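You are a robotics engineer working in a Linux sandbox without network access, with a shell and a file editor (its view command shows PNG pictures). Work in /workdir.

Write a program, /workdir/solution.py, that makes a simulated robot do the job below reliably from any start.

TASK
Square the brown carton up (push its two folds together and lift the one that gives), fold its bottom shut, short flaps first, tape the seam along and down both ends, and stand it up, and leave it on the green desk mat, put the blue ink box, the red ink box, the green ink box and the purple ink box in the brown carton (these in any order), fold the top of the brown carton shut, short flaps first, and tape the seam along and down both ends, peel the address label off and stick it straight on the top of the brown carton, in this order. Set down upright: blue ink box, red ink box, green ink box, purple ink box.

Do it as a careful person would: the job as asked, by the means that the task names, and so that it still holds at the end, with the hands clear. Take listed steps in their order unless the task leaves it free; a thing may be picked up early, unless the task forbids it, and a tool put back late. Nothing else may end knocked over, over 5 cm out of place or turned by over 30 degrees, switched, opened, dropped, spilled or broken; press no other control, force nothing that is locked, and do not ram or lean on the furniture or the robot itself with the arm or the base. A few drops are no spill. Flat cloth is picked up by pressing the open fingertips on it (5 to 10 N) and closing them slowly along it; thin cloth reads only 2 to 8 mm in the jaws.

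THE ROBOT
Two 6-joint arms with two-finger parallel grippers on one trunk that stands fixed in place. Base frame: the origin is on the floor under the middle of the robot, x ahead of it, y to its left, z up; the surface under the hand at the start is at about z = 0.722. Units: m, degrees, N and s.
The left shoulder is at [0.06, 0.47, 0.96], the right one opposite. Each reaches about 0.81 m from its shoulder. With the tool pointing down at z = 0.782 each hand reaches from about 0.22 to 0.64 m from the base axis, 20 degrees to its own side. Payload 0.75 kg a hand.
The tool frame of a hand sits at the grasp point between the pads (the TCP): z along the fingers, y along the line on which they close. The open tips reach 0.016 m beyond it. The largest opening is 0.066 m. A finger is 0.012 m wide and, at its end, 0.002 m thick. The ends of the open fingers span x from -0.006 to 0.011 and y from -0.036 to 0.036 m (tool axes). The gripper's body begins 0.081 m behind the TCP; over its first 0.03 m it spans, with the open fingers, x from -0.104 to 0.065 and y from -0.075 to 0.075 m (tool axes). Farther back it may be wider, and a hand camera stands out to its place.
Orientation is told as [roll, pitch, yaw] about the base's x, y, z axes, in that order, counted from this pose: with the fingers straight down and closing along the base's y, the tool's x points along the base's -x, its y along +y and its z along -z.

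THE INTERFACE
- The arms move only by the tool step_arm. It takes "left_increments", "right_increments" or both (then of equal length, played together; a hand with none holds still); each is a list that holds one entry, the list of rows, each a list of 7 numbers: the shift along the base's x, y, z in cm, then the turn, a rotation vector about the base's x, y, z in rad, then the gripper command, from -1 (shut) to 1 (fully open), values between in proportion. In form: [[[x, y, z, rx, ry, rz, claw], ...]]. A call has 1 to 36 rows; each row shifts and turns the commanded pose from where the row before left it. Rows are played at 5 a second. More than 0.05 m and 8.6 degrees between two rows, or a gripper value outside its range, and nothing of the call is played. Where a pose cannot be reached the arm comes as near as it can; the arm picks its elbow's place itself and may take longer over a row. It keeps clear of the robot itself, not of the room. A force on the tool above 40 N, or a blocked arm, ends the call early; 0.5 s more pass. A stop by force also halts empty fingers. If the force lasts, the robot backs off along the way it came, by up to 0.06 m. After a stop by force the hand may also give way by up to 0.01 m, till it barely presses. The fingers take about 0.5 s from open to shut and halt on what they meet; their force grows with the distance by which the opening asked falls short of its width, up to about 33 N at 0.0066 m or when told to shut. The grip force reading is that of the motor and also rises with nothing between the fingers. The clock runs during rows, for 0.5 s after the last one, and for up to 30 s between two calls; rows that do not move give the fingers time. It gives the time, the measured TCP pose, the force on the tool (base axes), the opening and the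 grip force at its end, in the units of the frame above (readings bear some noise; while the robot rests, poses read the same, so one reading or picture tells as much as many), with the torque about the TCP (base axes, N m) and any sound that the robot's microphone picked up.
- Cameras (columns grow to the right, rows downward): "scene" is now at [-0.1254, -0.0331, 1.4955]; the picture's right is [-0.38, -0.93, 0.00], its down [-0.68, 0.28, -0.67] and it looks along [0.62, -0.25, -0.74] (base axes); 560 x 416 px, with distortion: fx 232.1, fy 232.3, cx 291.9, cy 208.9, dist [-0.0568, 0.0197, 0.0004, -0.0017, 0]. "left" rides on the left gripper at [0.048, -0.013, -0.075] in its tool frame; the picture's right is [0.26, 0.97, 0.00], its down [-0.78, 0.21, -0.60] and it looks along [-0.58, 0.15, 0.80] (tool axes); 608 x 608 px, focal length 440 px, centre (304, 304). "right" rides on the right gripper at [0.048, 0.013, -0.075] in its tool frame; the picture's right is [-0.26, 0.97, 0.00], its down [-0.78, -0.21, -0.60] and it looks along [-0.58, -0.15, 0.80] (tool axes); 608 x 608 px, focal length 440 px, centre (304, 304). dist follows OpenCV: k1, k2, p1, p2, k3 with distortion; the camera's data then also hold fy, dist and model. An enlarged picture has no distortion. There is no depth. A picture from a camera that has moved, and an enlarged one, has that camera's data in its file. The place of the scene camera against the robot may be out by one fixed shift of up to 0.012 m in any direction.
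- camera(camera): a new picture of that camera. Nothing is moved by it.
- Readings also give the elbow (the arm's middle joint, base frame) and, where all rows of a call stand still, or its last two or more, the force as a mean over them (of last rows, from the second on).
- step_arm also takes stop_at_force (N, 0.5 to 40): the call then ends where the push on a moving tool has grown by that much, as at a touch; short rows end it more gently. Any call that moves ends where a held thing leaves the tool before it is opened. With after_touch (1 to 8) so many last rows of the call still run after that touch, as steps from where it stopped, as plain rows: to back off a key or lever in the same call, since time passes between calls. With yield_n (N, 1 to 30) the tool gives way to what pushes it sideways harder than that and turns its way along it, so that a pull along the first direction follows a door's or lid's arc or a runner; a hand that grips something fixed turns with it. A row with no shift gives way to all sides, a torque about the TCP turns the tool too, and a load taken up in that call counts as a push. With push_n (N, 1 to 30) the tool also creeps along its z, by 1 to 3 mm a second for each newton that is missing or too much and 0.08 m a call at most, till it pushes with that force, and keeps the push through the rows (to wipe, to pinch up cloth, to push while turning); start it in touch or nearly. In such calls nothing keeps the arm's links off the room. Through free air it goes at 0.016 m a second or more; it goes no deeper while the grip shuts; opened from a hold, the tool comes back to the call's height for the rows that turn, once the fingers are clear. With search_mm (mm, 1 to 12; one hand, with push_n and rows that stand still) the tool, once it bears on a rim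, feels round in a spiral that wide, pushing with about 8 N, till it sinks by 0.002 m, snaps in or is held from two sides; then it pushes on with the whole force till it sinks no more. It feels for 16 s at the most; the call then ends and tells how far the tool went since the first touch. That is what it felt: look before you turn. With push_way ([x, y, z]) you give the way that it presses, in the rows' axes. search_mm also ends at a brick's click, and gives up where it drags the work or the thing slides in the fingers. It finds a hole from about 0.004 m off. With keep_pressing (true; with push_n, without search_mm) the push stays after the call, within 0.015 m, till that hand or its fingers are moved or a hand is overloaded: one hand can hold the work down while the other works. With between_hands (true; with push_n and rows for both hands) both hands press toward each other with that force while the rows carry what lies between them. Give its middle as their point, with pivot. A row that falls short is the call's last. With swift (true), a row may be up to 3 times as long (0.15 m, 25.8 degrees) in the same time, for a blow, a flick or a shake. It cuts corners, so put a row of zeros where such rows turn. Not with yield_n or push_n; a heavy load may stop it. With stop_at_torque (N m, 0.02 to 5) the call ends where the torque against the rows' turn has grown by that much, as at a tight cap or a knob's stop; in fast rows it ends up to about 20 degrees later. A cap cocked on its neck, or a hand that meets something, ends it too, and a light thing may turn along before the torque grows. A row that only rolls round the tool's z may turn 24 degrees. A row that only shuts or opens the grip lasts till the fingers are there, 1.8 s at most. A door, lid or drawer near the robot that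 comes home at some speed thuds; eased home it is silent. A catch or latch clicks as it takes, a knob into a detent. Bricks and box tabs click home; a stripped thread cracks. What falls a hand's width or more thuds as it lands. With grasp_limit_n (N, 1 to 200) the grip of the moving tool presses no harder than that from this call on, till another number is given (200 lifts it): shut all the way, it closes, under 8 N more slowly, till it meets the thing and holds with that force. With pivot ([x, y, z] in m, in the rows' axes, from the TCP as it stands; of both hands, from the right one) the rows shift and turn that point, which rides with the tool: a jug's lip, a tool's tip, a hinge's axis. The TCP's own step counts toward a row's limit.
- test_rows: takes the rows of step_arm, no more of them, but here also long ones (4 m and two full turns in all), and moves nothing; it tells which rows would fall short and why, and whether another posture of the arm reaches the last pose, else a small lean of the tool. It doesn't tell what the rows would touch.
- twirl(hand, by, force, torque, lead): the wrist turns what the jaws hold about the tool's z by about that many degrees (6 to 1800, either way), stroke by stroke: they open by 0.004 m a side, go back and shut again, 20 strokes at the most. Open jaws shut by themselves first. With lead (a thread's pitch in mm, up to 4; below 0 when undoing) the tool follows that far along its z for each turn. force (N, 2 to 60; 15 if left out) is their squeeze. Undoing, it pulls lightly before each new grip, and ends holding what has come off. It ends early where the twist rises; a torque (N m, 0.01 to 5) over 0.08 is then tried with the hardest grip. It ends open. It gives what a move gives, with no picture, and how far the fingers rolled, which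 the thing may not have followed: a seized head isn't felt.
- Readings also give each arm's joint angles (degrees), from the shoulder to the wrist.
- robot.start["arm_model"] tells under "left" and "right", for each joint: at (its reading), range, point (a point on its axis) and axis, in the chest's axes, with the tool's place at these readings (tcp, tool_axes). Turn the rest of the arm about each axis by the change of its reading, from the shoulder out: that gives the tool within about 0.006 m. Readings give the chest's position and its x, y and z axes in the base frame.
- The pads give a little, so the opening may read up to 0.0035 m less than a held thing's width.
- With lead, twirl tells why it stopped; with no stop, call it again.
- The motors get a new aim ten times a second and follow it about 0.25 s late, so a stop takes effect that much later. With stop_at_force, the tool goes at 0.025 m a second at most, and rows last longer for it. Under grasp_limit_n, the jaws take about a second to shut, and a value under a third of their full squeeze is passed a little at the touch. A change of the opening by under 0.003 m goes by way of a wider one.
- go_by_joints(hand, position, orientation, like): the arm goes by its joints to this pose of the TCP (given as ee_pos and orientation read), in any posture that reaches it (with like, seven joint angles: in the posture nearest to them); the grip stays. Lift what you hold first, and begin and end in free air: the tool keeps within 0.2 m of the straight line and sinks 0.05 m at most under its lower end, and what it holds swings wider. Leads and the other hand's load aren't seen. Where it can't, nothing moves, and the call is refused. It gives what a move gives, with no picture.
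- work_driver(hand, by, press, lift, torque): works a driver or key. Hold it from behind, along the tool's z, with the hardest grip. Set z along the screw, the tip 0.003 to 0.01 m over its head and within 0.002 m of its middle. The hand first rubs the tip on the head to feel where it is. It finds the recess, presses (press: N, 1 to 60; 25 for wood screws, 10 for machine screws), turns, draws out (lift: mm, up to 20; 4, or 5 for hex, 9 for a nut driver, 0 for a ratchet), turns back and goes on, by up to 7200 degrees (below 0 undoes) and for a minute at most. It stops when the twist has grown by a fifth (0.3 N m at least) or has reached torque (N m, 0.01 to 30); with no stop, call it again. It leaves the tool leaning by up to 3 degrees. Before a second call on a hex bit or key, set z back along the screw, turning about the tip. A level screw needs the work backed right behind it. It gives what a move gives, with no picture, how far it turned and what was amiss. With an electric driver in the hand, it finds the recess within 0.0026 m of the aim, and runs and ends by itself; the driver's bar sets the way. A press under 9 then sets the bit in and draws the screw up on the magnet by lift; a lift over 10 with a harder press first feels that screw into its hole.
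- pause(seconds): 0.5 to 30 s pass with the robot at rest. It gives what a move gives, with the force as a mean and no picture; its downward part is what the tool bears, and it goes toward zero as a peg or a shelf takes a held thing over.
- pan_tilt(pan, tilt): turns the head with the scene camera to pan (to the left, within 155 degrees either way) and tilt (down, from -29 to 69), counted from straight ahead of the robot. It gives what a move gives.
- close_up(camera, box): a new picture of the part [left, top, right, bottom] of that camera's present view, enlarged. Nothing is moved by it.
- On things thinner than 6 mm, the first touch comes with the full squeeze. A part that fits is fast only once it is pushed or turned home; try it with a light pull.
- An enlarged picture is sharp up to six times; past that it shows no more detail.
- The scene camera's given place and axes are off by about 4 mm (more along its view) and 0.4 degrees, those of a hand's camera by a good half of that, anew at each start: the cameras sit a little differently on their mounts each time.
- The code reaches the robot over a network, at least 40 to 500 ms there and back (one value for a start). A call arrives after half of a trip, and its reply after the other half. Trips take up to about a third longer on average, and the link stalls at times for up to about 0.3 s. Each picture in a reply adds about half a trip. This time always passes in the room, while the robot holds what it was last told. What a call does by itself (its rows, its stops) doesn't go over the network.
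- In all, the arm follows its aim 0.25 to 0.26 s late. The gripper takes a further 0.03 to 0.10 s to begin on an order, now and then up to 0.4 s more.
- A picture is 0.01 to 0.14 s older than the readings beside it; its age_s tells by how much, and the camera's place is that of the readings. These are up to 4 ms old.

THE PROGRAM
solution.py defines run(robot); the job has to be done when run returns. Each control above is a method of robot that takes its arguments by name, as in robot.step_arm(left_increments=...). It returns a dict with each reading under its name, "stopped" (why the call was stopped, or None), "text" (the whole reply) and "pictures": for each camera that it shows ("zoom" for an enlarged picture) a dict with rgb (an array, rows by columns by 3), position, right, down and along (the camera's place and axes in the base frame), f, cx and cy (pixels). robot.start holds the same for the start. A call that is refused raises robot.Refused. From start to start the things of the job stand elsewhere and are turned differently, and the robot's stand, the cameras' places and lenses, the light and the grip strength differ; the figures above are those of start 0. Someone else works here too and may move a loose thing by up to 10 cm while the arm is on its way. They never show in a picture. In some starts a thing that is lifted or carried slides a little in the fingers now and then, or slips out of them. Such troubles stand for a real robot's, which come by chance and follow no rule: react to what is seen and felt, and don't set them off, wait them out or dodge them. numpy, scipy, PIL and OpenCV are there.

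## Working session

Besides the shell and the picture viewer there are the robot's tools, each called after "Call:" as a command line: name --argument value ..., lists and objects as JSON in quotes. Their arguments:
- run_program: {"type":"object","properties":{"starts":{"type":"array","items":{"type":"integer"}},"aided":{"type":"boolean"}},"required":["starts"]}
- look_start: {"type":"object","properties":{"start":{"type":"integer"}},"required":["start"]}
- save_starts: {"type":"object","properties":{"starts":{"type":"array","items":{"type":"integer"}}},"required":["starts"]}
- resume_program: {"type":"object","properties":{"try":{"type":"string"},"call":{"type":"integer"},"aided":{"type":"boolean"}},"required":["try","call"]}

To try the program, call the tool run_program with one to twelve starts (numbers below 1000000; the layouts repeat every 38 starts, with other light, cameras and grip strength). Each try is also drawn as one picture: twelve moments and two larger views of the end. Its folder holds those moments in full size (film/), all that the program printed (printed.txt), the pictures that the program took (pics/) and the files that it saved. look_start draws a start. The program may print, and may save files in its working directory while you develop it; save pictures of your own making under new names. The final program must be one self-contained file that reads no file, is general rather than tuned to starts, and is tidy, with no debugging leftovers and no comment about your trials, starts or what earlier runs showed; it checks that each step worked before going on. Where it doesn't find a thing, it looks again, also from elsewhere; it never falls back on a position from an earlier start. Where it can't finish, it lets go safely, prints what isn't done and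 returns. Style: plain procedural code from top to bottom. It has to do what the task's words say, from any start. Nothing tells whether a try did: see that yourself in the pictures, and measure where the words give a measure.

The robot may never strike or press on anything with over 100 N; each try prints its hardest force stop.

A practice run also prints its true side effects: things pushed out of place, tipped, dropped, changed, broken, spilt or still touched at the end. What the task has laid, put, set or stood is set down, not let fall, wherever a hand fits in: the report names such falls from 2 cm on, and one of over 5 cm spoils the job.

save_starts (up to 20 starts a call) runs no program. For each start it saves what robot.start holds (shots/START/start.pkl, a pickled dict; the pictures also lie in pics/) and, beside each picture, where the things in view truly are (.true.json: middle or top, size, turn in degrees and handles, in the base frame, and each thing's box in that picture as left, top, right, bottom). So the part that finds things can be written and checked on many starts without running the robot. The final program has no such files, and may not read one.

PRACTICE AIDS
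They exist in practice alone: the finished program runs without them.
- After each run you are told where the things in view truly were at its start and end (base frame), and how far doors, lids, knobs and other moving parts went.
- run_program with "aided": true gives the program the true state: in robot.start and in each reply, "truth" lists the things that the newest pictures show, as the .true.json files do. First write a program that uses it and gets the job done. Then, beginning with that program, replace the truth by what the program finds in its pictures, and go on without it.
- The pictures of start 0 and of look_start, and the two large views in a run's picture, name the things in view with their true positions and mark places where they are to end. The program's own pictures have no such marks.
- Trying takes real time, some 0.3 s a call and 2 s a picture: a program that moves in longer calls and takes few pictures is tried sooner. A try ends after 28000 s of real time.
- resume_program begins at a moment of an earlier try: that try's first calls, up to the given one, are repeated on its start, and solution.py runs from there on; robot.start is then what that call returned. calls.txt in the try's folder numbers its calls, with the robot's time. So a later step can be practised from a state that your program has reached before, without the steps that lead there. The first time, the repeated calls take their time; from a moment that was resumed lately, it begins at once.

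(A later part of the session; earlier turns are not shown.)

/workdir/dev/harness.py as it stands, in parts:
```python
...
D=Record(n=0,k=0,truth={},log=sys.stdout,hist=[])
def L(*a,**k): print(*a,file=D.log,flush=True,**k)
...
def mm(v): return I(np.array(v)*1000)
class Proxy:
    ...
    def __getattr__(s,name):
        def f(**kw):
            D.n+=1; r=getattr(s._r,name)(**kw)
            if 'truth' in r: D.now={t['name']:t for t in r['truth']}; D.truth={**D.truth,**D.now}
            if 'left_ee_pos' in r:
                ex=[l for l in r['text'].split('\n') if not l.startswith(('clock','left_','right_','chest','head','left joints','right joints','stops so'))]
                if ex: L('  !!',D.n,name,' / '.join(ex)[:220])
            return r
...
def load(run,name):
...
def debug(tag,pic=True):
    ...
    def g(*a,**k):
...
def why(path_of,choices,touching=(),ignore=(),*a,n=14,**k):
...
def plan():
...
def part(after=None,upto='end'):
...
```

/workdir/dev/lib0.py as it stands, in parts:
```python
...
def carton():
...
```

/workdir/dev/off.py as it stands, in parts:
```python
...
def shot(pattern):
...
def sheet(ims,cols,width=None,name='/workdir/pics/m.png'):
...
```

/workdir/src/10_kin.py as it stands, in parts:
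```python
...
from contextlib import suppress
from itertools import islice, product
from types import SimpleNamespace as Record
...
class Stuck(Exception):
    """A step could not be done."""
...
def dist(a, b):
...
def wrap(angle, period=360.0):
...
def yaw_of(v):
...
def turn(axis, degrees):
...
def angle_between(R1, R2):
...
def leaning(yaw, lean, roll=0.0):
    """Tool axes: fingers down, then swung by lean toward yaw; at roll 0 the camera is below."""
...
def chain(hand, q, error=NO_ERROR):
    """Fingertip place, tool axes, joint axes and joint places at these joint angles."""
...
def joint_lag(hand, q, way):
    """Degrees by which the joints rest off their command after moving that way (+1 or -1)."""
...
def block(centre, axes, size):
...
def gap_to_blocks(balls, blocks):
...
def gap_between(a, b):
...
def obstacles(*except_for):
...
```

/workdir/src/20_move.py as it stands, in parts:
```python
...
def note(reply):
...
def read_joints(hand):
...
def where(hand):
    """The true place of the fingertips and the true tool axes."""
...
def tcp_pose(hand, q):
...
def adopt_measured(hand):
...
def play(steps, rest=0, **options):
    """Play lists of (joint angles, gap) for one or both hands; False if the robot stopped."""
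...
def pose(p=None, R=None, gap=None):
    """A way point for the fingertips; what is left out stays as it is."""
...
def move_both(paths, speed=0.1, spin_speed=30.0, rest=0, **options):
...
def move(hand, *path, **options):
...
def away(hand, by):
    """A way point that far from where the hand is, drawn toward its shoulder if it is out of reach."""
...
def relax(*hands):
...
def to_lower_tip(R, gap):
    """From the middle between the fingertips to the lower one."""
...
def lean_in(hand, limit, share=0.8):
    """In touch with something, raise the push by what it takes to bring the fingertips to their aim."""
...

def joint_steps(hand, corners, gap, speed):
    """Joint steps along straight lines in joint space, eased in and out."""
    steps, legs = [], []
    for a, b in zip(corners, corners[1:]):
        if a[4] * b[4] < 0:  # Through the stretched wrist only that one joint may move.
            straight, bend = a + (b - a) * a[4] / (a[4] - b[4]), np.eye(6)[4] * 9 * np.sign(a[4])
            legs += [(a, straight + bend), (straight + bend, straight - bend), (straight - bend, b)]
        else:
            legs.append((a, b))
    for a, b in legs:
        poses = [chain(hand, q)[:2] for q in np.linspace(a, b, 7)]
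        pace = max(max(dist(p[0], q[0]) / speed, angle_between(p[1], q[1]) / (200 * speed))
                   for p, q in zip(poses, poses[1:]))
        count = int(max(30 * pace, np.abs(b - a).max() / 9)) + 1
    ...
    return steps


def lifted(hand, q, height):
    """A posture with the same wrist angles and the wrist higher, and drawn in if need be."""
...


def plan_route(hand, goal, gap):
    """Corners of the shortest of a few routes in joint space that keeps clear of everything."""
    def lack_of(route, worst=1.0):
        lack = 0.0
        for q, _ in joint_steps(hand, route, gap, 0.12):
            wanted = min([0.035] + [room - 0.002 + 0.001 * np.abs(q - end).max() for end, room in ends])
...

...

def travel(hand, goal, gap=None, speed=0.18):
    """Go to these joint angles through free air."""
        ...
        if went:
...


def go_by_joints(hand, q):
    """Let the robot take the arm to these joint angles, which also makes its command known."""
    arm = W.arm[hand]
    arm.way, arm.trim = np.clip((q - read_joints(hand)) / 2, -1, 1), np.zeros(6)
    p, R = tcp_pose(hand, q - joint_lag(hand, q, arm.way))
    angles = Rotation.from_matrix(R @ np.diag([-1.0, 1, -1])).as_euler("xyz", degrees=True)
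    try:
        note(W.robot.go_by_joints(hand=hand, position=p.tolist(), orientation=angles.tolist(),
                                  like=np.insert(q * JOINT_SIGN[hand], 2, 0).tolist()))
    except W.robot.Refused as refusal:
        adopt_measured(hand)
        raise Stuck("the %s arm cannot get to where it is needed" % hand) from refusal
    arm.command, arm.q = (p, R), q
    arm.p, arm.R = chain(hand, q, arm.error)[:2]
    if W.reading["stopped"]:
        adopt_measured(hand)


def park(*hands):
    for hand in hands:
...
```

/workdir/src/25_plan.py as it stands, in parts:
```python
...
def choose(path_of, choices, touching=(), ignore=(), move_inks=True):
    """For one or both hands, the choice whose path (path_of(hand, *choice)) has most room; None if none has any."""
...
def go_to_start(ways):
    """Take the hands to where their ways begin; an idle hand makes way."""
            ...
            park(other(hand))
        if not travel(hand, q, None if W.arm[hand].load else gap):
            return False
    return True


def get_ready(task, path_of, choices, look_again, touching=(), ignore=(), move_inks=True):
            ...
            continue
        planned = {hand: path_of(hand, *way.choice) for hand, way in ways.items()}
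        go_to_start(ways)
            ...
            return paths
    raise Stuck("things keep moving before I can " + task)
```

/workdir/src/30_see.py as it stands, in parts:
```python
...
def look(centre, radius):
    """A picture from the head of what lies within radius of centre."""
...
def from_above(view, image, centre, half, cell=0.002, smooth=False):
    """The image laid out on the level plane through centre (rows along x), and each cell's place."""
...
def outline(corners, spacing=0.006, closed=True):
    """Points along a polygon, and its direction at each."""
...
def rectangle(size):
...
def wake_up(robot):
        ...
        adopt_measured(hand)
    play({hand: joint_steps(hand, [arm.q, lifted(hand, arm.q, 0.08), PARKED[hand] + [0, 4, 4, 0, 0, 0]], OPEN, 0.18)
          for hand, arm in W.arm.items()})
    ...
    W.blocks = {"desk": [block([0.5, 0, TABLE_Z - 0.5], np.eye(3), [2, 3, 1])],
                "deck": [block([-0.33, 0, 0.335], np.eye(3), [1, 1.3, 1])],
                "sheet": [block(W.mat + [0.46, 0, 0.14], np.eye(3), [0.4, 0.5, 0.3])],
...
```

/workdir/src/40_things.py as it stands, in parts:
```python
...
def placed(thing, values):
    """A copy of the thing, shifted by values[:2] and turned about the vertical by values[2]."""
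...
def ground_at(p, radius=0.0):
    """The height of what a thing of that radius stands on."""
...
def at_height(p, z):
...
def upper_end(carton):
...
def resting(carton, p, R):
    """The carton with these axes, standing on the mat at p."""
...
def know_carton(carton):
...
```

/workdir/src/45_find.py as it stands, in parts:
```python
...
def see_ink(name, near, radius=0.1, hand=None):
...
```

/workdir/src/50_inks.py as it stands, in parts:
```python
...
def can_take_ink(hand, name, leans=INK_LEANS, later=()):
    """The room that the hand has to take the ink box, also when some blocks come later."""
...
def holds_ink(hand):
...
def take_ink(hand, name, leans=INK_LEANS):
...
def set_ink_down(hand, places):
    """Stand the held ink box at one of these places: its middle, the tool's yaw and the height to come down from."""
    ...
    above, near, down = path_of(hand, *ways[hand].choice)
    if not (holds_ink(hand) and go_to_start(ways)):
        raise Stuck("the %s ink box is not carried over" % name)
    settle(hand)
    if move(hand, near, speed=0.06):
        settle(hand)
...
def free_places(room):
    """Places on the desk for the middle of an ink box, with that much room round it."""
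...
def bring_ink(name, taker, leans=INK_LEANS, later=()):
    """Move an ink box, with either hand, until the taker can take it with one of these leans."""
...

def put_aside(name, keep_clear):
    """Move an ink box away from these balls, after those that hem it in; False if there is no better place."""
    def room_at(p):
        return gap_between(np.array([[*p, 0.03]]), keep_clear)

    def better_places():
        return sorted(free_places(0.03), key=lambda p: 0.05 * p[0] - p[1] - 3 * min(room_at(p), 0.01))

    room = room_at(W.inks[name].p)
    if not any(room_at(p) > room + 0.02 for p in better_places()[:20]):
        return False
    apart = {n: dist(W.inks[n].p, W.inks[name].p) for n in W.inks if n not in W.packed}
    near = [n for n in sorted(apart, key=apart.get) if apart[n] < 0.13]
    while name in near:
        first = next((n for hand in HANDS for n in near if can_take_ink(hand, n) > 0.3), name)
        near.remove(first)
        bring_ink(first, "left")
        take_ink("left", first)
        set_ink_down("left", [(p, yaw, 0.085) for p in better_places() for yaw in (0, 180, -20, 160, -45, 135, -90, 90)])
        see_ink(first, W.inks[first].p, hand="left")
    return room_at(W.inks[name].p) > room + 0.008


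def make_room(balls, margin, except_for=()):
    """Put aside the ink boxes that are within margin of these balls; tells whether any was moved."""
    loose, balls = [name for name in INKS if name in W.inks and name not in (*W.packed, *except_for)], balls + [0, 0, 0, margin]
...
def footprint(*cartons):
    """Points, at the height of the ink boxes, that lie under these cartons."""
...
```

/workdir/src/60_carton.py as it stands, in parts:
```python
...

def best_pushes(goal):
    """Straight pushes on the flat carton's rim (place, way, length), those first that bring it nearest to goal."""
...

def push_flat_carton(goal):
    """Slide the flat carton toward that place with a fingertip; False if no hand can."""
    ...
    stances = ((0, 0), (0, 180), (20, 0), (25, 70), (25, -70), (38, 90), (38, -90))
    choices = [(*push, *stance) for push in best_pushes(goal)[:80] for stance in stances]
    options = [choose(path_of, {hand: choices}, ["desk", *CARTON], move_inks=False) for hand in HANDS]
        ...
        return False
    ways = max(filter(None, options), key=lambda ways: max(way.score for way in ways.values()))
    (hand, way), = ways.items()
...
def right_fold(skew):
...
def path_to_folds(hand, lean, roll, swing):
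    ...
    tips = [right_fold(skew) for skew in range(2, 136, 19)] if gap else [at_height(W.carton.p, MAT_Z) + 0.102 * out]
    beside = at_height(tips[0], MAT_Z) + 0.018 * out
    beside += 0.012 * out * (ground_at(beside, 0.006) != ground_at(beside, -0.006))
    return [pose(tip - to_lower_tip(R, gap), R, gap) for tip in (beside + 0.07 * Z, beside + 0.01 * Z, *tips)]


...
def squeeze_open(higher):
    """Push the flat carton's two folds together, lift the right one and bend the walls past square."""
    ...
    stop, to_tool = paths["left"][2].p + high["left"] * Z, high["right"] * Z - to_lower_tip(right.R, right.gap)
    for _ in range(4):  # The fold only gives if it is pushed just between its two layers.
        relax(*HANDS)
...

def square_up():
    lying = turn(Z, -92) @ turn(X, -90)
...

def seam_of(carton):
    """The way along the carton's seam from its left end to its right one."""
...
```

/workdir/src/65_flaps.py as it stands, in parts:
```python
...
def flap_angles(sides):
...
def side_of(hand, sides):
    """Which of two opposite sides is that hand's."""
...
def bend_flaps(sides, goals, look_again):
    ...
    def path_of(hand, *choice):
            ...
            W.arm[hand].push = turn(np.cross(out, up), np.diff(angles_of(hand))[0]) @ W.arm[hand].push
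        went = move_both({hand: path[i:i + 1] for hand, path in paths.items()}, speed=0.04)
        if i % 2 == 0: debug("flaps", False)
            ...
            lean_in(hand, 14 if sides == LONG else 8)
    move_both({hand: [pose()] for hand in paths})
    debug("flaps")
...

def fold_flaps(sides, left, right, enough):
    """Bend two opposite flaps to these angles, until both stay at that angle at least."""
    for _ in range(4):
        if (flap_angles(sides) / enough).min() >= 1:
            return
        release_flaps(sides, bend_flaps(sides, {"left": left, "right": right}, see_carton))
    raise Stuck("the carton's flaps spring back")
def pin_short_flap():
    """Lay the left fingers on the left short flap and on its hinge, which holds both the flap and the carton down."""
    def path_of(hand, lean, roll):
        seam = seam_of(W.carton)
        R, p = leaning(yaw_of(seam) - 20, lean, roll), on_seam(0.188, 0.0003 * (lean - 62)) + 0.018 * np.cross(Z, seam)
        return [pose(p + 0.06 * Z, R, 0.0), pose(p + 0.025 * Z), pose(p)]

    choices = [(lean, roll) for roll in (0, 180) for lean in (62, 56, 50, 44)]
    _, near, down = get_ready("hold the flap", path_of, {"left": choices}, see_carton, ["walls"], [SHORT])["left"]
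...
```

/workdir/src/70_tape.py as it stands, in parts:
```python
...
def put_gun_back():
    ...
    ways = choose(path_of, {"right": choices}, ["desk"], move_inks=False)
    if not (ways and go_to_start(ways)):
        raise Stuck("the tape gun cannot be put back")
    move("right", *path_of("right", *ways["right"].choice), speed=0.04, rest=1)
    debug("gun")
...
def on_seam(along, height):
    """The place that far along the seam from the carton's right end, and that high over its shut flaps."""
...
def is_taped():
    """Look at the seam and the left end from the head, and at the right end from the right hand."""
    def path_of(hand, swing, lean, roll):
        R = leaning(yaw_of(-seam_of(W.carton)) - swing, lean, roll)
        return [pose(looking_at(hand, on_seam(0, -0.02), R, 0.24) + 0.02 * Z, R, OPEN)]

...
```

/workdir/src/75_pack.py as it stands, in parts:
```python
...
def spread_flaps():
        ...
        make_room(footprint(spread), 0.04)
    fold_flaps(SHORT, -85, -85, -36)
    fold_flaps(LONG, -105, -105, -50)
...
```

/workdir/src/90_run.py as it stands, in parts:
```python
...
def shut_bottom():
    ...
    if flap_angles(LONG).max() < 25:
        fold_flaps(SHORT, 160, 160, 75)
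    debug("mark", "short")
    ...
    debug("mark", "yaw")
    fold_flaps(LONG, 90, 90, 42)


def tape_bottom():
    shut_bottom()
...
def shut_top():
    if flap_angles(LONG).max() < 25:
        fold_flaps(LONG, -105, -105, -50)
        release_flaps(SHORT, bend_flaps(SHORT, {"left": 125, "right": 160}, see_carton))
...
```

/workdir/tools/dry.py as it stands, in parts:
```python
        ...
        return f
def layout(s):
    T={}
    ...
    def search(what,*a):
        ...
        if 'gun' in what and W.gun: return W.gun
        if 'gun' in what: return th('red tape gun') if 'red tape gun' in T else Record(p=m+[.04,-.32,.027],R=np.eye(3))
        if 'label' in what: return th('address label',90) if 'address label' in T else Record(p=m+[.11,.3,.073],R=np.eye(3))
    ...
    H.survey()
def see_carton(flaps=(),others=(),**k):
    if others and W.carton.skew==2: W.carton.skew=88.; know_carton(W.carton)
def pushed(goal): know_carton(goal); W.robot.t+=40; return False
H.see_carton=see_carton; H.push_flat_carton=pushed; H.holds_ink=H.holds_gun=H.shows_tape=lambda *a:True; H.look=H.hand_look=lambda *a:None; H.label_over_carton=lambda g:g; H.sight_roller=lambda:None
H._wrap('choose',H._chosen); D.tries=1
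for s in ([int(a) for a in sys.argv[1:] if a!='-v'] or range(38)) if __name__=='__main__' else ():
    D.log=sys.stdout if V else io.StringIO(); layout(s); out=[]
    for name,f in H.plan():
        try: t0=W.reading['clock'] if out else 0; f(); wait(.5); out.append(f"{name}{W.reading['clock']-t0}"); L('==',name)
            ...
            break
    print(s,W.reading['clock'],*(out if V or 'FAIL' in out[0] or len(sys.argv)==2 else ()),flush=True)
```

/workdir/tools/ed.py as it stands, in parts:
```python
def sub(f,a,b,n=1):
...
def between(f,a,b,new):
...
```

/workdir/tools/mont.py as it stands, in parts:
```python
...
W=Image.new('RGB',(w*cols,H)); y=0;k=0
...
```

```bash
cd /workdir && cat tools/ed.py tools/dryall.sh && cat > /tmp/e.py <<'E'
from ed import *
# A
between('25','        planned = {hand','    raise Stuck("things keep','''        planned = {hand: path_of(hand, *way.choice)[0] for hand, way in ways.items()}
        go_to_start(ways)
        look_again()
        paths = {hand: path_of(hand, *way.choice) for hand, way in ways.items()}
        if all(dist(aim.p, paths[hand][0].p) < 0.012 and angle_between(aim.R, paths[hand][0].R) < 8
               for hand, aim in planned.items()):
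            if any(dist(aim.p, W.arm[hand].p) > 0.012 for hand, aim in planned.items()):  # They made way for the look.
                go_to_start(ways)
            return paths
''')
# B
between('20','def joint_steps','def lifted','''def legs_of(corners):
    """Straight legs in joint space; where the wrist passes through its stretch, only that one joint moves."""
    for a, b in zip(corners, corners[1:]):
        if a[4] * b[4] < 0:
            straight, bend = a + (b - a) * a[4] / (a[4] - b[4]), np.eye(6)[4] * 11 * np.sign(a[4])
            yield from ((a, straight + bend), (straight + bend, straight - bend), (straight - bend, b))
        else:
            yield a, b


def joint_steps(hand, legs, gap, speed):
    """Joint steps along these legs, eased in and out."""
    steps = []
    for a, b in legs:
        poses = [chain(hand, q)[:2] for q in np.linspace(a, b, 7)]
        pace = max(max(dist(p[0], q[0]) / speed, angle_between(p[1], q[1]) / (200 * speed))
                   for p, q in zip(poses, poses[1:]))
        count = int(max(30 * pace, np.abs(b - a).max() / 9)) + 1
        shares = np.cumsum([0.5] + [1.0] * count + [0.5])
        steps += [(a + (b - a) * t, gap) for t in shares / shares[-1]]
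    return steps


''')
sub('20','joint_steps(hand, route, gap, 0.12)','joint_steps(hand, legs_of(route), gap, 0.12)')
sub('30','joint_steps(hand, [arm.q, lifted(hand, arm.q, 0.08), PARKED[hand] + [0, 4, 4, 0, 0, 0]], OPEN, 0.18)','joint_steps(hand, legs_of([arm.q, lifted(hand, arm.q, 0.08), PARKED[hand] + [0, 4, 4, 0, 0, 0]]), OPEN, 0.18)')
between('20','def travel','def go_by_joints','''def follow(hand, route, gap):
    """Play a route; rows cannot take the wrist through its stretch, so there the robot goes by its joints."""
    for stretches, legs in groupby(legs_of(route), lambda leg: leg[0][4] * leg[1][4] < 0):
        steps = joint_steps(hand, legs, gap, 0.18)
        if not (stretches and go_by_joints(hand, steps[-1][0])):
            play({hand: steps})
        if W.reading["stopped"] or np.abs(read_joints(hand) - steps[-1][0]).max() > 12:
            return False
    return True


def travel(hand, goal, gap=None):
    """Go to these joint angles through free air."""
    arm = W.arm[hand]
    gap = arm.gap if gap is None else gap
    for _ in range(3):
        arm.trim = np.zeros(6)
        if follow(hand, plan_route(hand, goal, gap), gap):
            if np.abs(read_joints(hand) - goal).max() > 2 or dist(where(hand)[0], arm.p) > 0.004:
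                go_by_joints(hand, goal)
            return
        q = np.clip(read_joints(hand), JOINT_LOW + 3, JOINT_HIGH - 3)
        q[4] = q[4] if abs(q[4]) > 11 else 11 * np.sign(goal[4])
        if not (W.reading["stopped"] or go_by_joints(hand, q)):
            adopt_measured(hand)
    raise Stuck("the %s arm is blocked" % hand)


''')
between('20','def go_by_joints','def park','''def go_by_joints(hand, q):
    """Let the robot take the arm to these joint angles, which also makes its command known; False if it refuses."""
    arm, way = W.arm[hand], np.clip((q - read_joints(hand)) / 2, -1, 1)
    p, R = tcp_pose(hand, q - joint_lag(hand, q, way))
    angles = Rotation.from_matrix(R @ np.diag([-1.0, 1, -1])).as_euler("xyz", degrees=True)
    try:
        note(W.robot.go_by_joints(hand=hand, position=p.tolist(), orientation=angles.tolist(),
                                  like=np.insert(q * JOINT_SIGN[hand], 2, 0).tolist()))
    except W.robot.Refused:
        return False
    arm.command, arm.q, arm.way, arm.trim = (p, R), q, way, np.zeros(6)
    arm.p, arm.R = chain(hand, q, arm.error)[:2]
    if W.reading["stopped"]:
        adopt_measured(hand)
    return True


''')
sub('10','import islice, product','import groupby, islice, product')
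sub('25','''        if not travel(hand, q, None if W.arm[hand].load else gap):
            return False
    return True
''','''        travel(hand, q, None if W.arm[hand].load else gap)
''')
sub('50','''    if not (holds_ink(hand) and go_to_start(ways)):
        raise Stuck("the %s ink box is not carried over" % name)
''','''    go_to_start(ways)
    if not holds_ink(hand):
        raise Stuck("the %s ink box is not carried over" % name)
''')
sub('70','''    if not (ways and go_to_start(ways)):
        raise Stuck("the tape gun cannot be put back")
''','''    if not ways:
        raise Stuck("the tape gun cannot be put back")
    go_to_start(ways)
''')
sub('70','''    if not (ways and go_to_start(ways)):
        raise Stuck("the tape gun does not reach the seam")
''','''    if not ways:
        raise Stuck("the tape gun does not reach the seam")
    go_to_start(ways)
''')
# C
between('65','        went = move_both({hand: path[i:i + 1]','    move_both({hand: [pose()]','''        for _ in range(3):  # A fingertip that lags slides over the flap's edge once the crease gives.
            went = move_both({hand: path[i:i + 1] for hand, path in paths.items()}, speed=0.04)
            off = max(dist(where(hand)[0], path[i].p) for hand, path in paths.items())
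            debug("flaps", False)
            if not went or off > 0.04:
                relax(*paths)
                move_both({hand: [away(hand, 0.08 * Z)] for hand in paths}, speed=0.06)
                raise Stuck("the flaps do not give")
            for hand in paths:
                lean_in(hand, 14 if sides == LONG else 8)
            if off < 0.008 or sides == SHORT:
                break
''')
sub('65','''def fold_flaps(sides, left, right, enough):
    """Bend two opposite flaps to these angles, until both stay at that angle at least."""
    for _ in range(4):
        if (flap_angles(sides) / enough).min() >= 1:
            return
''','''def fold_flaps(sides, left, right, share):
    """Bend two opposite flaps to these angles, until both keep that share of them at least."""
    for _ in range(4):
        if (flap_angles(side_of(hand, sides) for hand in HANDS) / (left, right)).min() >= share:
            return
''')
sub('75','fold_flaps(SHORT, -85, -85, -36)','fold_flaps(SHORT, -85, -55, 0.4)')
sub('75','-105, -105, -50','-105, -105, 0.47'); sub('90','-105, -105, -50','-105, -105, 0.47')
sub('90','160, 160, 75','160, 160, 0.47')
sub('90','''    fold_flaps(LONG, 90, 90, 42)


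def tape_bottom''','''    fold_flaps(LONG, 90, 90, 0.42)


def tape_bottom''')
sub('90','90, 90, 42)','90, 90, 0.36)')
sub('30','block([-0.33, 0, 0.335]','block([-0.317, 0, 0.335]')
E
PYTHONPATH=tools python3 /tmp/e.py; python3 - <<'E'
s=open('/workdir/dev/harness.py').read()
s=s.replace("            D.n+=1; r=getattr(s._r,name)(**kw)\n","            try: r=getattr(s._r,name)(**kw)\n            except s.Refused as e: L('  !!',D.n,name,'REFUSED',str(e)[:250]); raise\n            D.n+=1\n")
open('/workdir/dev/harness.py','w').write(s)
E
cat > /tmp/w64.py <<'E'
exec(open('/workdir/dev/harness.py').read())
for r in ('64','39','50'):
    load('065_start'+r,'short2'); print(W.carton.p,W.carton.flaps[1])
    def gr(task,path_of,choices,look,*a): why(path_of,choices,*a,n=99); raise Stuck
    get_ready=gr
    with suppress(Stuck): pin_short_flap()
E
python3 /tmp/w64.py; python3 tools/mont.py 2 520 runs/065_start64*/s*_749_flaps.png runs/065_start39*/s*_779_flaps.png
```

```text
def sub(f,a,b,n=1):
    import glob
    f=glob.glob('/workdir/src/%s*'%f)[0] if len(f)==2 else f
    s=open(f).read(); assert s.count(a)>=1,(f,a); s=s.replace(a,b) if n==0 else s.replace(a,b,n); open(f,'w').write(s)
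def between(f,a,b,new):
    import glob
    f=glob.glob('/workdir/src/%s*'%f)[0] if len(f)==2 else f
    s=open(f).read(); i=s.index(a); j=s.index(b,i+1) if b else len(s); open(f,'w').write(s[:i]+new+s[j:])
cd /workdir; (python3 tools/dry.py $(seq 0 2 37) > /tmp/d0.txt 2>&1 & python3 tools/dry.py $(seq 1 2 37) > /tmp/d1.txt 2>&1; wait); sort -n /tmp/d0.txt /tmp/d1.txt | grep -v 'FAIL\|why' | grep . | tr '\n' ';'; echo; grep -h -A1 FAIL /tmp/d0.txt /tmp/d1.txt | grep 'FAIL\|why' | cut -c1-200 | head -${1:-24}; date
[ 0.412 -0.166  0.781] [ 82.46  -71.582  79.977 -67.105]
   why l (62,0)wrist0.7 (56,0)wrist0.4 (50,0)wrist0.4 (44,0)wrist1.0 (62,180)wrist0.7 (56,180)wrist0.4 (50,180)wrist0.4 (44,180)wrist1.0
[ 0.424 -0.12   0.781] [ 83.875 -72.685  80.709 -68.991]
   why l (62,0)wrist0.8 (56,0)wrist0.1 (50,0)wrist-0.0 (44,0)wrist0.4 (62,180)wrist0.8 (56,180)wrist0.1 (50,180)wrist-0.0 (44,180)wrist0.4
[ 0.415 -0.121  0.781] [ 81.966 -64.547  75.607 -66.334]
   why l (62,0)wrist0.9 (56,0)wrist0.2 (50,0)wrist0.1 (44,0)wrist0.4 (62,180)wrist0.9 (56,180)wrist0.2 (50,180)wrist0.1 (44,180)wrist0.4
```

View /workdir/pics/m.png

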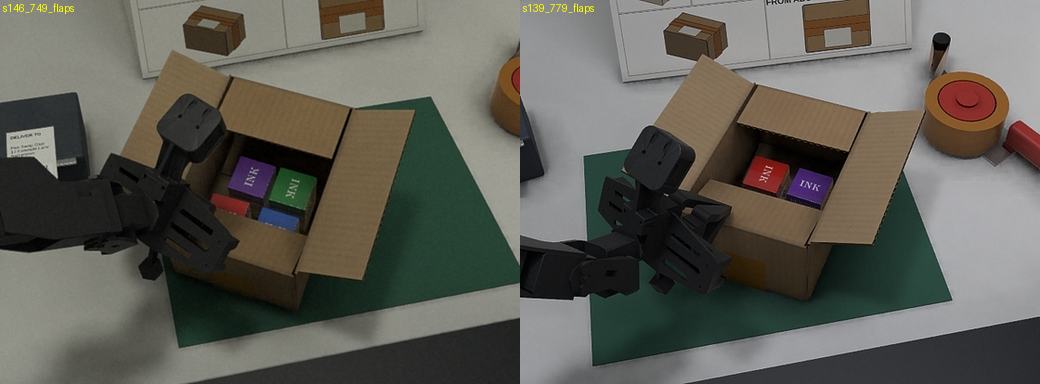

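```bash
cd /workdir && cat > /tmp/e.py <<'E'
from ed import *
sub('65','''    def path_of(hand, lean, roll):
        seam = seam_of(W.carton)
        R, p = leaning(yaw_of(seam) - 20, lean, roll), on_seam(0.188, 0.0003 * (lean - 62))''','''    def path_of(hand, swing, lean, roll):
        seam = seam_of(W.carton)
        R, p = leaning(yaw_of(seam) - swing, lean, roll), on_seam(0.188, 0)''')
sub('65','[(lean, roll) for roll in (0, 180) for lean in (62, 56, 50, 44)]','[(swing, lean, roll) for roll in (0, 180) for lean in (62, 65) for swing in (20, 10, 28)]')
between('60','def best_pushes','def push_flat_carton','''def best_pushes(goal, per_degree):
    """Straight pushes on the flat carton's rim (place, way, length), those first that bring it nearest to goal."""
    def room_at(centre, spin):
        return gap_to_blocks(np.column_stack([centre + rim @ turn(Z, spin).T, np.zeros(len(rim))]), fixed)

    def off_at(centre, spin, room):
        return np.hypot(dist(centre, aim), per_degree * wrap(yaw + spin - yaw_of(goal.R[:, 0]))) + 0.7 * max(0.05 - room, 0)

    middle, aim = (at_height(c.p + 0.07 * c.R[:, 0], 0.74) for c in (W.carton, goal))
    yaw = yaw_of(W.carton.R[:, 0])
    rim, along = (points @ turn(Z, yaw).T for points in outline(rectangle([0.345, 0.25]), 0.03))
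    fixed, pushes = obstacles("desk", *CARTON), []
    room_now = room_at(middle, 0)
    for point, way, slant in [(*place, slant) for place in zip(rim, along) for slant in (-30, -15, 0, 15, 30)]:
        way, centre, spin = turn(Z, 90 + slant) @ way, middle, 0.0
        for length in np.arange(0.015, 0.1, 0.015):
            lever = turn(Z, spin) @ point
            turned = 0.015 * np.cross(lever, way)[2] / (0.13 ** 2 + lever @ lever)
            centre, spin = centre + 0.015 * way - turned * np.cross(Z, lever), spin + np.degrees(turned)
            room = room_at(centre, spin)
            if abs(slant - spin) > 35 or room < min(0.02, room_now):
                break
            pushes.append((off_at(centre, spin, room), at_height(middle + point, MAT_Z), way, length))
    return [push[1:] for push in sorted(pushes, key=lambda push: push[0]) if push[0] < off_at(middle, 0, room_now) - 0.006]


''')
sub('60','def push_flat_carton(goal):','def push_flat_carton(goal, per_degree):')
sub('60','best_pushes(goal)[:80]','best_pushes(goal, per_degree)[:80]')
sub('60','''    beside = at_height(tips[0], MAT_Z) + 0.018 * out
    beside += 0.012 * out * (ground_at(beside, 0.006) != ground_at(beside, -0.006))
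    return [pose(tip - to_lower_tip(R, gap), R, gap) for tip in (beside + 0.07 * Z, beside + 0.01 * Z, *tips)]
''','''    beside = at_height(tips[0], MAT_Z) + (0.018 if gap else 0.015) * out
    level = beside + 0.012 * out * (ground_at(beside, 0.006) != ground_at(beside, -0.006))
    return [pose(tip - to_lower_tip(R, gap), R, gap) for tip in (beside + 0.07 * Z, level + 0.01 * Z, *tips)]
''')
sub('60','''    for _ in range(4):  # The fold only gives''','''    if ground_at(paths["left"][1].p) < MAT_Z:  # The fingertip would catch on the mat's edge.
        move("left", pose(at_height(left.p, stop[2] + 0.007)), pose(stop - 0.008 * along + 0.007 * Z), speed=0.03)
    for _ in range(4):  # The fold only gives''')
between('60','def square_up','def seam_of','''def lies_handy():
    """Whether both hands have room at the flat carton's folds, the right one where its arm is stiff enough."""
    ways = choose(path_to_folds, SQUEEZES, ["desk"], CARTON)
    return ways and min(way.room for way in ways.values()) > 0.46 and dist(right_fold(2)[:2], SHOULDER["right"][:2]) < 0.42


def square_up():
    lying = turn(Z, -92) @ turn(X, -90)
    goal = resting(W.carton, [max(min(0.4, W.mat[0] - 0.04), W.desk_front + 0.11, 0.35), max(-0.172, W.mat[1] + 0.06)], lying)
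    for higher in (0, -0.0013, 0.0013, 0, -0.0026, 0.0026):
        make_room(footprint(W.carton), 0.025)
        make_room(np.array([[*W.spot, 0.17]]), 0.0)
        for _ in range(10):
            if lies_handy():
                break
            make_room(footprint(goal, resting(goal, (goal.p + W.carton.p) / 2, W.carton.R)), 0.05)
            if not any(push_flat_carton(goal, per_degree) for per_degree in (0.0028, 0.008, 0.001)):
                break
        squeeze_open(higher)
        see_carton(others=[Record(**{**vars(W.carton), "skew": 80.0})])
        if W.carton.skew > 30:
            return
    raise Stuck("the carton does not open")


''')
E
PYTHONPATH=tools python3 /tmp/e.py; grep -h -A0 'carton' runs/065_start50*/log.txt | head -24 | cut -c1-100
```

```text
62 carton 422 -36 -69 no truth q 98 1 1 x1
--
74 carton 422 -35 -70 no truth q 98 1 1 x1
--
96 choose push_flat_carton None 0s
96 choose push_flat_carton r(585 -116 722,-986 165 0,0.075,38,-90) r0.72 0s
99 carton 422 -35 -69 err 1 0 0 y-0.1 t0 skew 2/2 flaps 0 0 0 0 / - 0 0 0 (- 0 - 0) q 98 1 1 x1
--
105 carton 349 -23 -71 err 2 -1 0 y0.1 t0 skew 2/2 flaps 0 0 0 0 / - 0 0 1 (- 0 - 0) q 98 1 1 x1
--
105 choose push_flat_carton l(418 110 722,564 -826 0,0.06,0,0) r1.00 0s
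105 choose push_flat_carton r(542 -196 722,-826 -564 0,0.075,0,180) r1.00 0s
107 carton 348 -23 -71 err 2 -1 0 y0.1 t0 skew 2/2 flaps 0 0 0 0 / - 0 0 1 (- - - 0) q 96 1 0 x1
--
113 carton 344 -17 -89 err 1 -1 0 y-0.2 t0 skew 2/2 flaps 0 0 0 0 / - 0 0 0 (- - - 0) q 96 1 0 x1
--
113 choose push_flat_carton l(263 83 722,522 -853 0,0.03,0,0) r0.85 1s
113 choose push_flat_carton None 1s
116 carton 344 -16 -88 err 1 0 0 y0.0 t0 skew 2/2 flaps 0 0 0 0 / - 0 0 0 (- 0 0 0) q 89 0 0 x1
--
122 carton 343 -17 -88 err 0 0 0 y0.3 t0 skew 2/2 flaps 0 0 0 0 / - 0 0 0 (- 0 0 0) q 89 0 0 x1
--
122 choose push_flat_carton l(261 83 722,529 -849 0,0.03,0,0) r0.70 1s
122 choose push_flat_carton None 1s
```

```bash
cd /workdir && cat > /tmp/e.py <<'E'
from ed import *
between('tools/dry.py','def see_carton','H.see_carton=','''rng=np.random.default_rng(0); last=[None]; NP=[0]
def see_carton(flaps=(),others=(),**k):
    who=sys._getframe(1).f_code.co_name; c=W.carton
    if who=='push_flat_carton':
        if last[0] is None: last[0]=sys._getframe(1).f_locals['way'].choice; return
        point,way,length=last[0][:3]; last[0]=None; NP[0]+=1
        centre=c.p+.07*c.R[:,0]; point=at_height(point-centre,0); spin=0
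        for _ in range(round(length/.015)):
            lever=turn(Z,spin)@point; t=.015*np.cross(lever,way)[2]/(.13**2+lever@lever); centre,spin=centre+.015*way-t*np.cross(Z,lever),spin+np.degrees(t)
        R=turn(Z,spin+NOISE*rng.normal()*length*40)@c.R; c=resting(c,centre-.07*R[:,0]+NOISE*rng.normal(size=3)*length*.07,R); L('pushed',mm(c.p),round(yaw_of(R[:,0])))
    if others and c.skew==2:
        r=dist(right_fold(2)[:2],SHOULDER['right'][:2]); NP.append(round(r*1000))
        if r>.46: raise Stuck('soft r%.3f %s %d'%(r,mm(c.p),yaw_of(c.R[:,0])))
        c.skew=88.
    if who in('carry','release_flaps','drag_carton','square_up'):
        c=placed(c,NOISE*rng.normal(size=3)*[.004,.004,1.5])
        if flaps: c.flaps[upper_end(c),list(flaps)]+=NOISE*(rng.normal(size=len(flaps))*2+4*np.sign(flap_angles(flaps)))
    know_carton(c)
ARG=dict(a.split('=') for a in sys.argv if '=' in a); NOISE=float(ARG.get('noise',1)); SEED=int(ARG.get('seed',0)); SHOVE=float(ARG.get('shove',0))
''')
sub('tools/dry.py','H.push_flat_carton=pushed; ','')
sub('tools/dry.py',"if a!='-v']","if a.isdigit()]")
sub('tools/dry.py',"layout(s); out=[]","""layout(s); out=[]; rng=np.random.default_rng(s+100*SEED); NP[:]=[0]
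    for _ in range(99*(SHOVE>0)):
        c=placed(W.carton,rng.uniform(-1,1,3)*[SHOVE,SHOVE,100*SHOVE])
        if gap_to_blocks(footprint(c),obstacles('desk',*CARTON))>.005 and c.p[0]>W.desk_front+.1: know_carton(c); break""")
sub('tools/dry.py',"in H.plan():","in H.part(None,ARG.get('upto','end')):")
sub('tools/dry.py',"print(s,W.reading['clock'],","print(s,W.reading['clock'],*(NP if 'upto' in ARG else ()),")
sub('tools/dryall.sh','37) >','37) $@ >',0); sub('tools/dryall.sh','${1:-24}','24')
between('50','def put_aside','def make_room','''def put_aside(name, keep_clear):
    """Move an ink box away from these balls, after those that hem it in; False if there is no better place."""
    def room_at(p):
        return gap_between(np.array([[*p, 0.03]]), keep_clear)

    def better_places():
        places = sorted(free_places(0.03), key=lambda p: 0.05 * p[0] - p[1] - 3 * min(room_at(p), 0.01))
        return [p for p in places[:20] if room_at(p) > room + 0.012], places

    room = room_at(W.inks[name].p)
    if not better_places()[0]:
        return False
    apart = {n: dist(W.inks[n].p, W.inks[name].p) for n in W.inks if n not in W.packed}
    near = [n for n in sorted(apart, key=apart.get) if apart[n] < 0.13]
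    while name in near:
        first = next((n for hand in HANDS for n in near if can_take_ink(hand, n) > 0.3), name)
        near.remove(first)
        bring_ink(first, "left")
        take_ink("left", first)
        set_ink_down("left", [(p, yaw, 0.085) for p in sum(better_places(), []) for yaw in (0, 180, -20, 160, -45, 135, -90, 90)])
        see_ink(first, W.inks[first].p, hand="left")
    return room_at(W.inks[name].p) > room + 0.008


''')
E
PYTHONPATH=tools python3 /tmp/e.py; tools/dryall.sh upto=square
```

```text
0 130 2 326;1 120 2 375;2 106 1 393;3 88 0 314;5 209 4 341;6 70 0 398;7 158 2 320;8 194 3 300;9 185 3 320;10 155 3 363;11 187 3 374;12 255 5 370;13 163 2 366;14 146 2 371;15 114 1 391;16 152 1 361;17 138 2 310;18 145 2 382;19 162 2 335;20 155 2 359;21 271 6 307;22 180 3 308;23 187 4 367;24 249 5 369;25 125 4 424;26 153 3 316;27 149 2 366;28 185 3 366;29 167 2 317;30 135 1 339;31 206 5 333;32 129 1 404;33 108 0 404;34 172 2 359;35 114 0 305;36 254 4 321;37 171 3 371;
4 47 0 FAIL square there is no room to square the carton persist:60 square_up:139 squeeze_open:81 get_ready:84 
    why r (30,90,0)gun-0.9 (30,-90,0)gun-0.8 (25,90,0)gun-0.5 (25,-90,0)gun-0.4 (36,90,0)gun-1.4 (36,-90,0)gun-1.3 (30,90,-15)gun-0.7 (30,-90,-15)gun-0.7 (25,90,-15)gun-0.2 (25,-90,-15)gun-0.2 (36,90,
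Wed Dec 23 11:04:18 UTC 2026
```

```bash
cd /workdir && python3 - <<'E'
import json,glob,numpy as np
names={}
for s in range(38):
    T={}
    for f in glob.glob(f'/workdir/shots/{s}/pics/*.true.json'):
        t=json.load(open(f)); T.update({x['name']:x for x in (t if isinstance(t,list) else t['things'])})
    for k in T: names[k]=names.get(k,0)+1
print({k:v for k,v in names.items() if 'carton' not in k})
E
python3 tools/dry.py 4 -v upto=square | cut -c1-250; tail -5 runs/065_start42*/printed.txt; ls runs/065_start42*/ | grep -v '^s[0-9]'
```

```text
{'green desk mat': 38, 'blue ink box': 38, 'red ink box': 38, 'green ink box': 38, 'purple ink box': 38, 'address label': 38, 'label feeder': 20, 'red tape gun': 1}
0 choose path_to_ink l(0,0,0.066) r1.00 0s
5 choose set_ink_down l(480 131 751,0,0.085) r0.94 0s
10 choose path_to_ink l(1,15,0.066) r1.00 0s
15 choose set_ink_down l(436 71 751,-45,0.085) r0.87 0s
20 choose path_to_folds None 0s
20 choose push_flat_carton None 0s
20 choose push_flat_carton None 0s
20 choose push_flat_carton None 0s
20 choose push_flat_carton None 0s
20 choose push_flat_carton None 0s
20 choose push_flat_carton None 0s
20 choose path_to_folds None 0s
   why l (45,-90,0)feeder-1.4 (45,90,0)J20.1 (41,-90,0)limit (41,90,0)limit (49,-90,0)feeder-2.3 (49,90,0)feeder0.1 (49,-90,12)label-2.2 (49,90,12)wrist0.2
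   why r (30,90,0)gun-0.9 (30,-90,0)gun-0.8 (25,90,0)gun-0.5 (25,-90,0)gun-0.4 (36,90,0)gun-1.4 (36,-90,0)gun-1.3 (30,90,-15)gun-0.7 (30,-90,-15)gun-0.7 (25,90,-15)gun-0.2 (25,-90,-15)gun-0.2 (36,90,-15)gun-1.4 (36,-90,-15)gun-1.4 (30,90,-28)gun-0.1 
TROUBLE 20 Stuck('there is no room to square the carton') ['square_up:139', 'squeeze_open:81', 'get_ready:84']
4 47 0 FAIL square there is no room to square the carton persist:60 square_up:139 squeeze_open:81 get_ready:84
Beginning the step again: something has slipped out of the fingers
Beginning the step again: the carton does not open
calls.txt
film
film.png
log.txt
mark_cal.pkl
mark_survey.pkl
pics
printed.txt
solution.py
```

```bash
cd /workdir && cat > /tmp/p.py <<'E'
import sys; sys.path.insert(0,'/workdir/dev')
from off import *
ims=[]
for r in ('065_start42*/s*_trouble','065_start57*/s*_trouble','065_start39*/s*_trouble','065_start50*/s*_trouble','065_start49*/s*_trouble','065_start64*/s*_trouble'):
    v=shot(r); im,pl=from_above(v,v.rgb,at_height(W.mat+[.15,-.25,0],.72),.2,.001,True)
    im=im[::-1,::-1].copy()
    for k in range(0,400,50): im[k,:]=im[k,:]//2; im[:,k]=im[:,k]//2
    ims.append(im)
sheet(ims,3,346)
E
python3 /tmp/p.py
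```

```text
(no output)
```

View /workdir/pics/m.png

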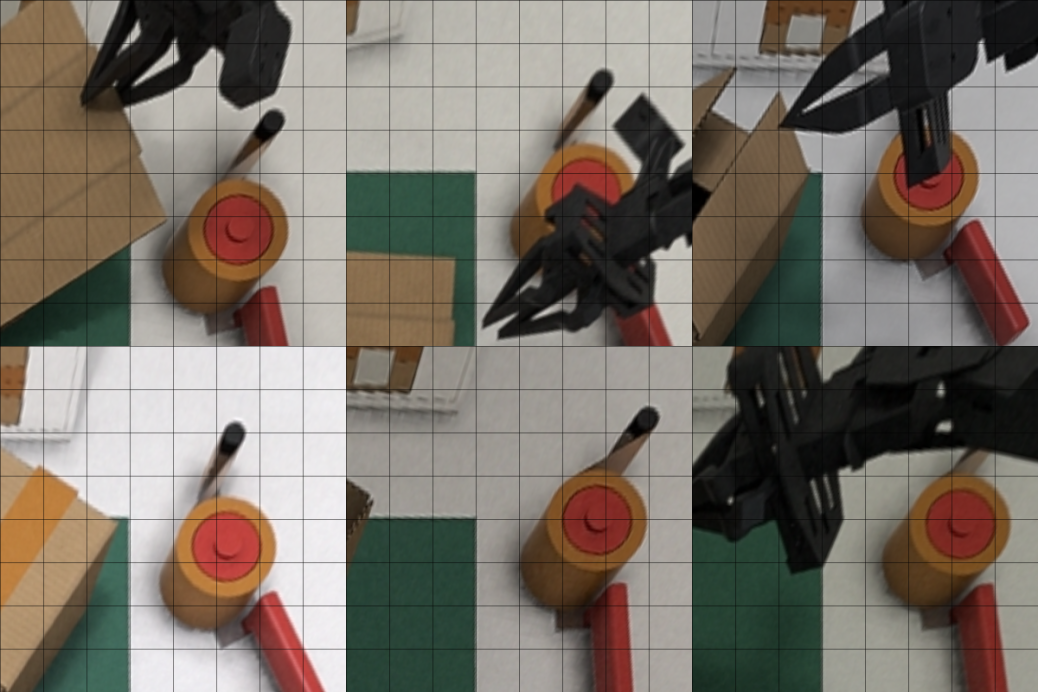

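```bash
cd /workdir && cat > /tmp/e.py <<'E'
from ed import *
between('60','    choices = [(*push, *stance)','    ways = max(filter','''    pushes = [push for push in best_pushes(goal, per_degree) if min(dist(push[0][:2], p[:2]) for p in SHOULDER.values()) < 0.62]
    choices = [(*push, *stance) for push in pushes[:150] for stance in stances]
    options = [choose(path_of, {hand: choices}, ["desk", *CARTON], move_inks=False) for hand in HANDS]
    if not any(options):
        return False
''')
sub('tools/dry.py',"Record(p=m+[.04,-.32,.027],R=np.eye(3))","Record(p=m+[GUN.get(s,(rng.uniform(-.05,.06),))[0],-.31,.027],R=turn(Z,GUN.get(s,(0,rng.uniform(-5,25)))[1]))")
sub('tools/dry.py',"def layout(s):","GUN={4:(-.05,15)}\ndef layout(s):")
sub('tools/dry.py',"layout(s); out=[]; rng=np.random.default_rng(s+100*SEED);","rng=np.random.default_rng(s+100*SEED); layout(s); out=[];")
E
PYTHONPATH=tools python3 /tmp/e.py; python3 tools/dry.py 4 -v upto=square | cut -c1-150; python3 - <<'E'
import sys; sys.path.insert(0,'/workdir/dev')
from harness import *
seen={}
for f in sorted(glob.glob('/workdir/runs/*/mark_survey.pkl')):
    s=pickle.load(open(f,'rb'))[1]; n=int(f.split('start')[1].split('/')[0].split('_')[0])
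    seen[n]=f"{n}({n%38}) {mm((s['gun'].p-s['mat'])[:2])} y{yaw_of(s['gun'].R[:,0]):.0f}"
print(*[seen[k] for k in sorted(seen,key=lambda k:k%38)],sep='; ')
E
```

```text
0 choose path_to_ink l(0,0,0.066) r1.00 0s
5 choose set_ink_down l(480 131 751,0,0.085) r0.94 0s
10 choose path_to_ink l(1,15,0.066) r1.00 0s
15 choose set_ink_down l(436 71 751,-45,0.085) r0.87 0s
20 choose path_to_folds l(45,90,0) r0.02 r(25,90,0) r0.99 0s
20 choose push_flat_carton None 0s
20 choose push_flat_carton r(663 -410 722,-743 669 0,0.075,38,-90) r1.00 0s
pushed 462 -160 796 -69
27 choose path_to_folds l(45,-90,0) r0.51 r(30,90,0) r1.00 0s
27 choose push_flat_carton l(439 -59 722,-151 -989 0,0.015,25,70) r0.63 0s
27 choose push_flat_carton r(498 -36 722,592 -806 0,0.03,25,70) r1.00 0s
pushed 472 -185 796 -73
35 choose path_to_folds l(45,90,0) r0.45 r(25,90,0) r1.00 0s
35 choose push_flat_carton None 0s
35 choose push_flat_carton r(630 -276 722,-973 232 0,0.09,38,-90) r0.90 0s
pushed 392 -166 796 -71
43 choose path_to_folds l(45,-90,0) r0.15 r(25,90,-15) r1.00 0s
43 choose push_flat_carton l(433 -44 722,752 -659 0,0.015,20,0) r0.91 0s
43 choose push_flat_carton r(583 -341 722,-831 -556 0,0.09,0,180) r1.00 0s
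pushed 397 -178 796 -94
49 choose path_to_folds l(45,90,0) r0.45 r(30,90,-15) r0.92 0s
49 choose push_flat_carton None 0s
49 choose push_flat_carton r(257 -396 722,946 -324 0,0.015,38,-90) r1.00 0s
pushed 400 -177 796 -91
57 choose path_to_folds None 0s
57 choose push_flat_carton None 0s
57 choose push_flat_carton None 0s
57 choose push_flat_carton None 0s
57 choose push_flat_carton None 0s
57 choose push_flat_carton None 0s
57 choose push_flat_carton None 0s
57 choose path_to_folds None 0s
   why l (45,-90,0)label-0.6 (45,90,0)J21.4 (41,-90,0)label0.3 (41,90,0)J21.4 (49,-90,0)label-1.5 (49,90,0)desk0.9 (49,-90,12)label0.5 (49,90,12)desk0
   why r (30,90,0)gun-1.3 (30,-90,0)gun-1.4 (25,90,0)gun-0.9 (25,-90,0)gun-0.9 (36,90,0)gun-1.8 (36,-90,0)gun-1.8 (30,90,-15)gun-1.0 (30,-90,-15)gun-1
TROUBLE 57 Stuck('there is no room to square the carton') ['square_up:140', 'squeeze_open:82', 'get_ready:84']
4 131 5 FAIL square there is no room to square the carton persist:60 square_up:140 squeeze_open:82 get_ready:84
0(0) -8 -328 y6; 39(1) 67 -322 y27; 40(2) 11 -295 y9; 42(4) 2 -303 y12; 44(6) 21 -310 y14; 8(8) 67 -324 y8; 46(8) 63 -330 y9; 11(11) 46 -313 y5; 49(11) 46 -313 y3; 12(12) 46 -322 y12; 50(12) 42 -322 y12; 52(14) 44 -318 y23; 57(19) 46 -309 y20; 21(21) 60 -315 y16; 59(21) 63 -315 y16; 25(25) 32 -310 y16; 64(26) 57 -334 y8; 67(29) 55 -329 y18; 34(34) 50 -298 y19; 72(34) 46 -300 y18
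```

```bash
cd /workdir && cat > /tmp/e.py <<'E'
from ed import *
sub('60','''if min(dist(push[0][:2], p[:2]) for p in SHOULDER.values()) < 0.62]''','''
              if push[0][0] > W.desk_front + 0.03 and min(dist(push[0][:2], p[:2]) for p in SHOULDER.values()) < 0.62]''')
sub('60','per_degree) \n','per_degree)\n')
sub('60','            if lies_handy():','            if lies_handy() or dist(W.carton.p, goal.p) < 0.01 and angle_between(W.carton.R, goal.R) < 3:')
sub('tools/dry.py',"Record(p=m+[GUN.get(s,(rng.uniform(-.05,.06),))[0],-.31,.027],R=turn(Z,GUN.get(s,(0,rng.uniform(-5,25)))[1]))","(lambda g:Record(p=m+[g[0]/1000,g[1]/1000,.027],R=turn(Z,g[2])))(GUN.get(s,rng.uniform([-10,-334,3],[70,-295,27])))")
sub('tools/dry.py',"GUN={4:(-.05,15)}","GUN={0:(-8,-328,6),1:(67,-322,27),2:(11,-295,9),4:(2,-303,12),6:(21,-310,14),8:(65,-326,8),11:(46,-313,4),12:(44,-322,12),14:(44,-318,23),19:(46,-309,20),21:(61,-315,16),25:(32,-310,16),26:(57,-334,8),29:(55,-329,18),34:(48,-299,19)}")
E
PYTHONPATH=tools python3 /tmp/e.py; tools/dryall.sh upto=square; tools/dryall.sh upto=square seed=1 shove=.07;  tools/dryall.sh seed=2
```

```text
0 170 2 321;1 111 1 364;2 149 2 372;3 88 0 314;4 299 8 323;5 184 3 334;6 134 1 356;7 168 1 317;8 184 2 299;9 161 1 327;10 175 4 354;11 169 2 362;12 209 3 357;13 149 1 365;14 169 2 358;15 114 1 402;16 152 1 364;17 167 4 312;18 184 4 384;19 153 2 337;20 167 2 360;21 312 7 322;22 200 3 330;23 150 2 372;24 178 2 370;25 172 6 423;26 144 2 320;27 196 5 365;28 199 3 365;29 167 2 321;30 148 2 332;31 190 4 322;32 151 2 360;33 132 1 325;34 189 3 372;35 114 0 305;36 217 2 311;37 153 3 367;
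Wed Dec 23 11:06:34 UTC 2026
0 160 3 330;1 176 3 377;3 122 1 331;4 187 4 328;5 188 3 338;6 69 0 351;7 175 2 339;8 178 2 315;9 160 1 338;10 235 6 361;11 163 2 343;12 185 2 375;13 174 3 351;14 149 2 360;15 171 4 358;16 189 3 360;17 116 1 344;18 65 0 355;19 140 0 339;20 153 2 357;21 238 3 419;22 193 3 325;23 186 4 358;24 214 4 369;25 247 9 432;26 142 2 317;27 136 3 363;28 208 3 365;29 184 3 344;30 136 1 337;31 160 3 338;32 133 1 394;33 107 0 401;34 191 3 337;35 115 0 384;36 215 2 326;37 171 3 370;
2 34 1 FAIL square there is no room to square the carton persist:60 square_up:141 squeeze_open:83 get_ready:84 
    why r (30,90,0)gun-0.8 (30,-90,0)gun-0.9 (25,90,0)gun-0.4 (25,-90,0)gun-0.4 (36,90,0)gun-1.4 (36,-90,0)gun-1.4 (30,90,-15)gun-0.1 (30,-90,-15)gun-0.2 (25,90,-15)gun0.2 (25,-90,-15)gun0.3 (36,90,-1
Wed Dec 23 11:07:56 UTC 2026
Still running in the background as job /tmp/bash_jobs.1000/30cd5c46cb23 (pid 10511).
```

```bash
cd /workdir; cat /tmp/d0.txt /tmp/d1.txt | cut -c1-330
```

```text
0 1502
2 1428
4 1597
6 1459
8 1506
10 1606
12 1523
14 1475
16 1465
18 1447
20 1465
22 1536
1 1476
3 1393
5 1493
7 1490
9 1458
11 1344 FAIL tape2 there is no room to hold the carton persist:60 tape_seam:211 lay_tape:175 hold_carton_down:141 get_ready:84 
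    why l (0.11,70,58)reach (0.11,70,52)reach (0.11,70,65)reach (0.11,60,58)reach (0.11,60,52)reach (0.11,60,65)limit (0.11,80,58)reach (0.11,80,52)reach (0.11,80,65)reach (0.11,50,58)mate-0.8 (0.11,50,52)mate-1.1 (0.11,50,65)mate-0.3 (0.09,70,58)reach (0.09,70
13 1540
15 1548
17 1505
19 1473
21 1573
23 1627
```

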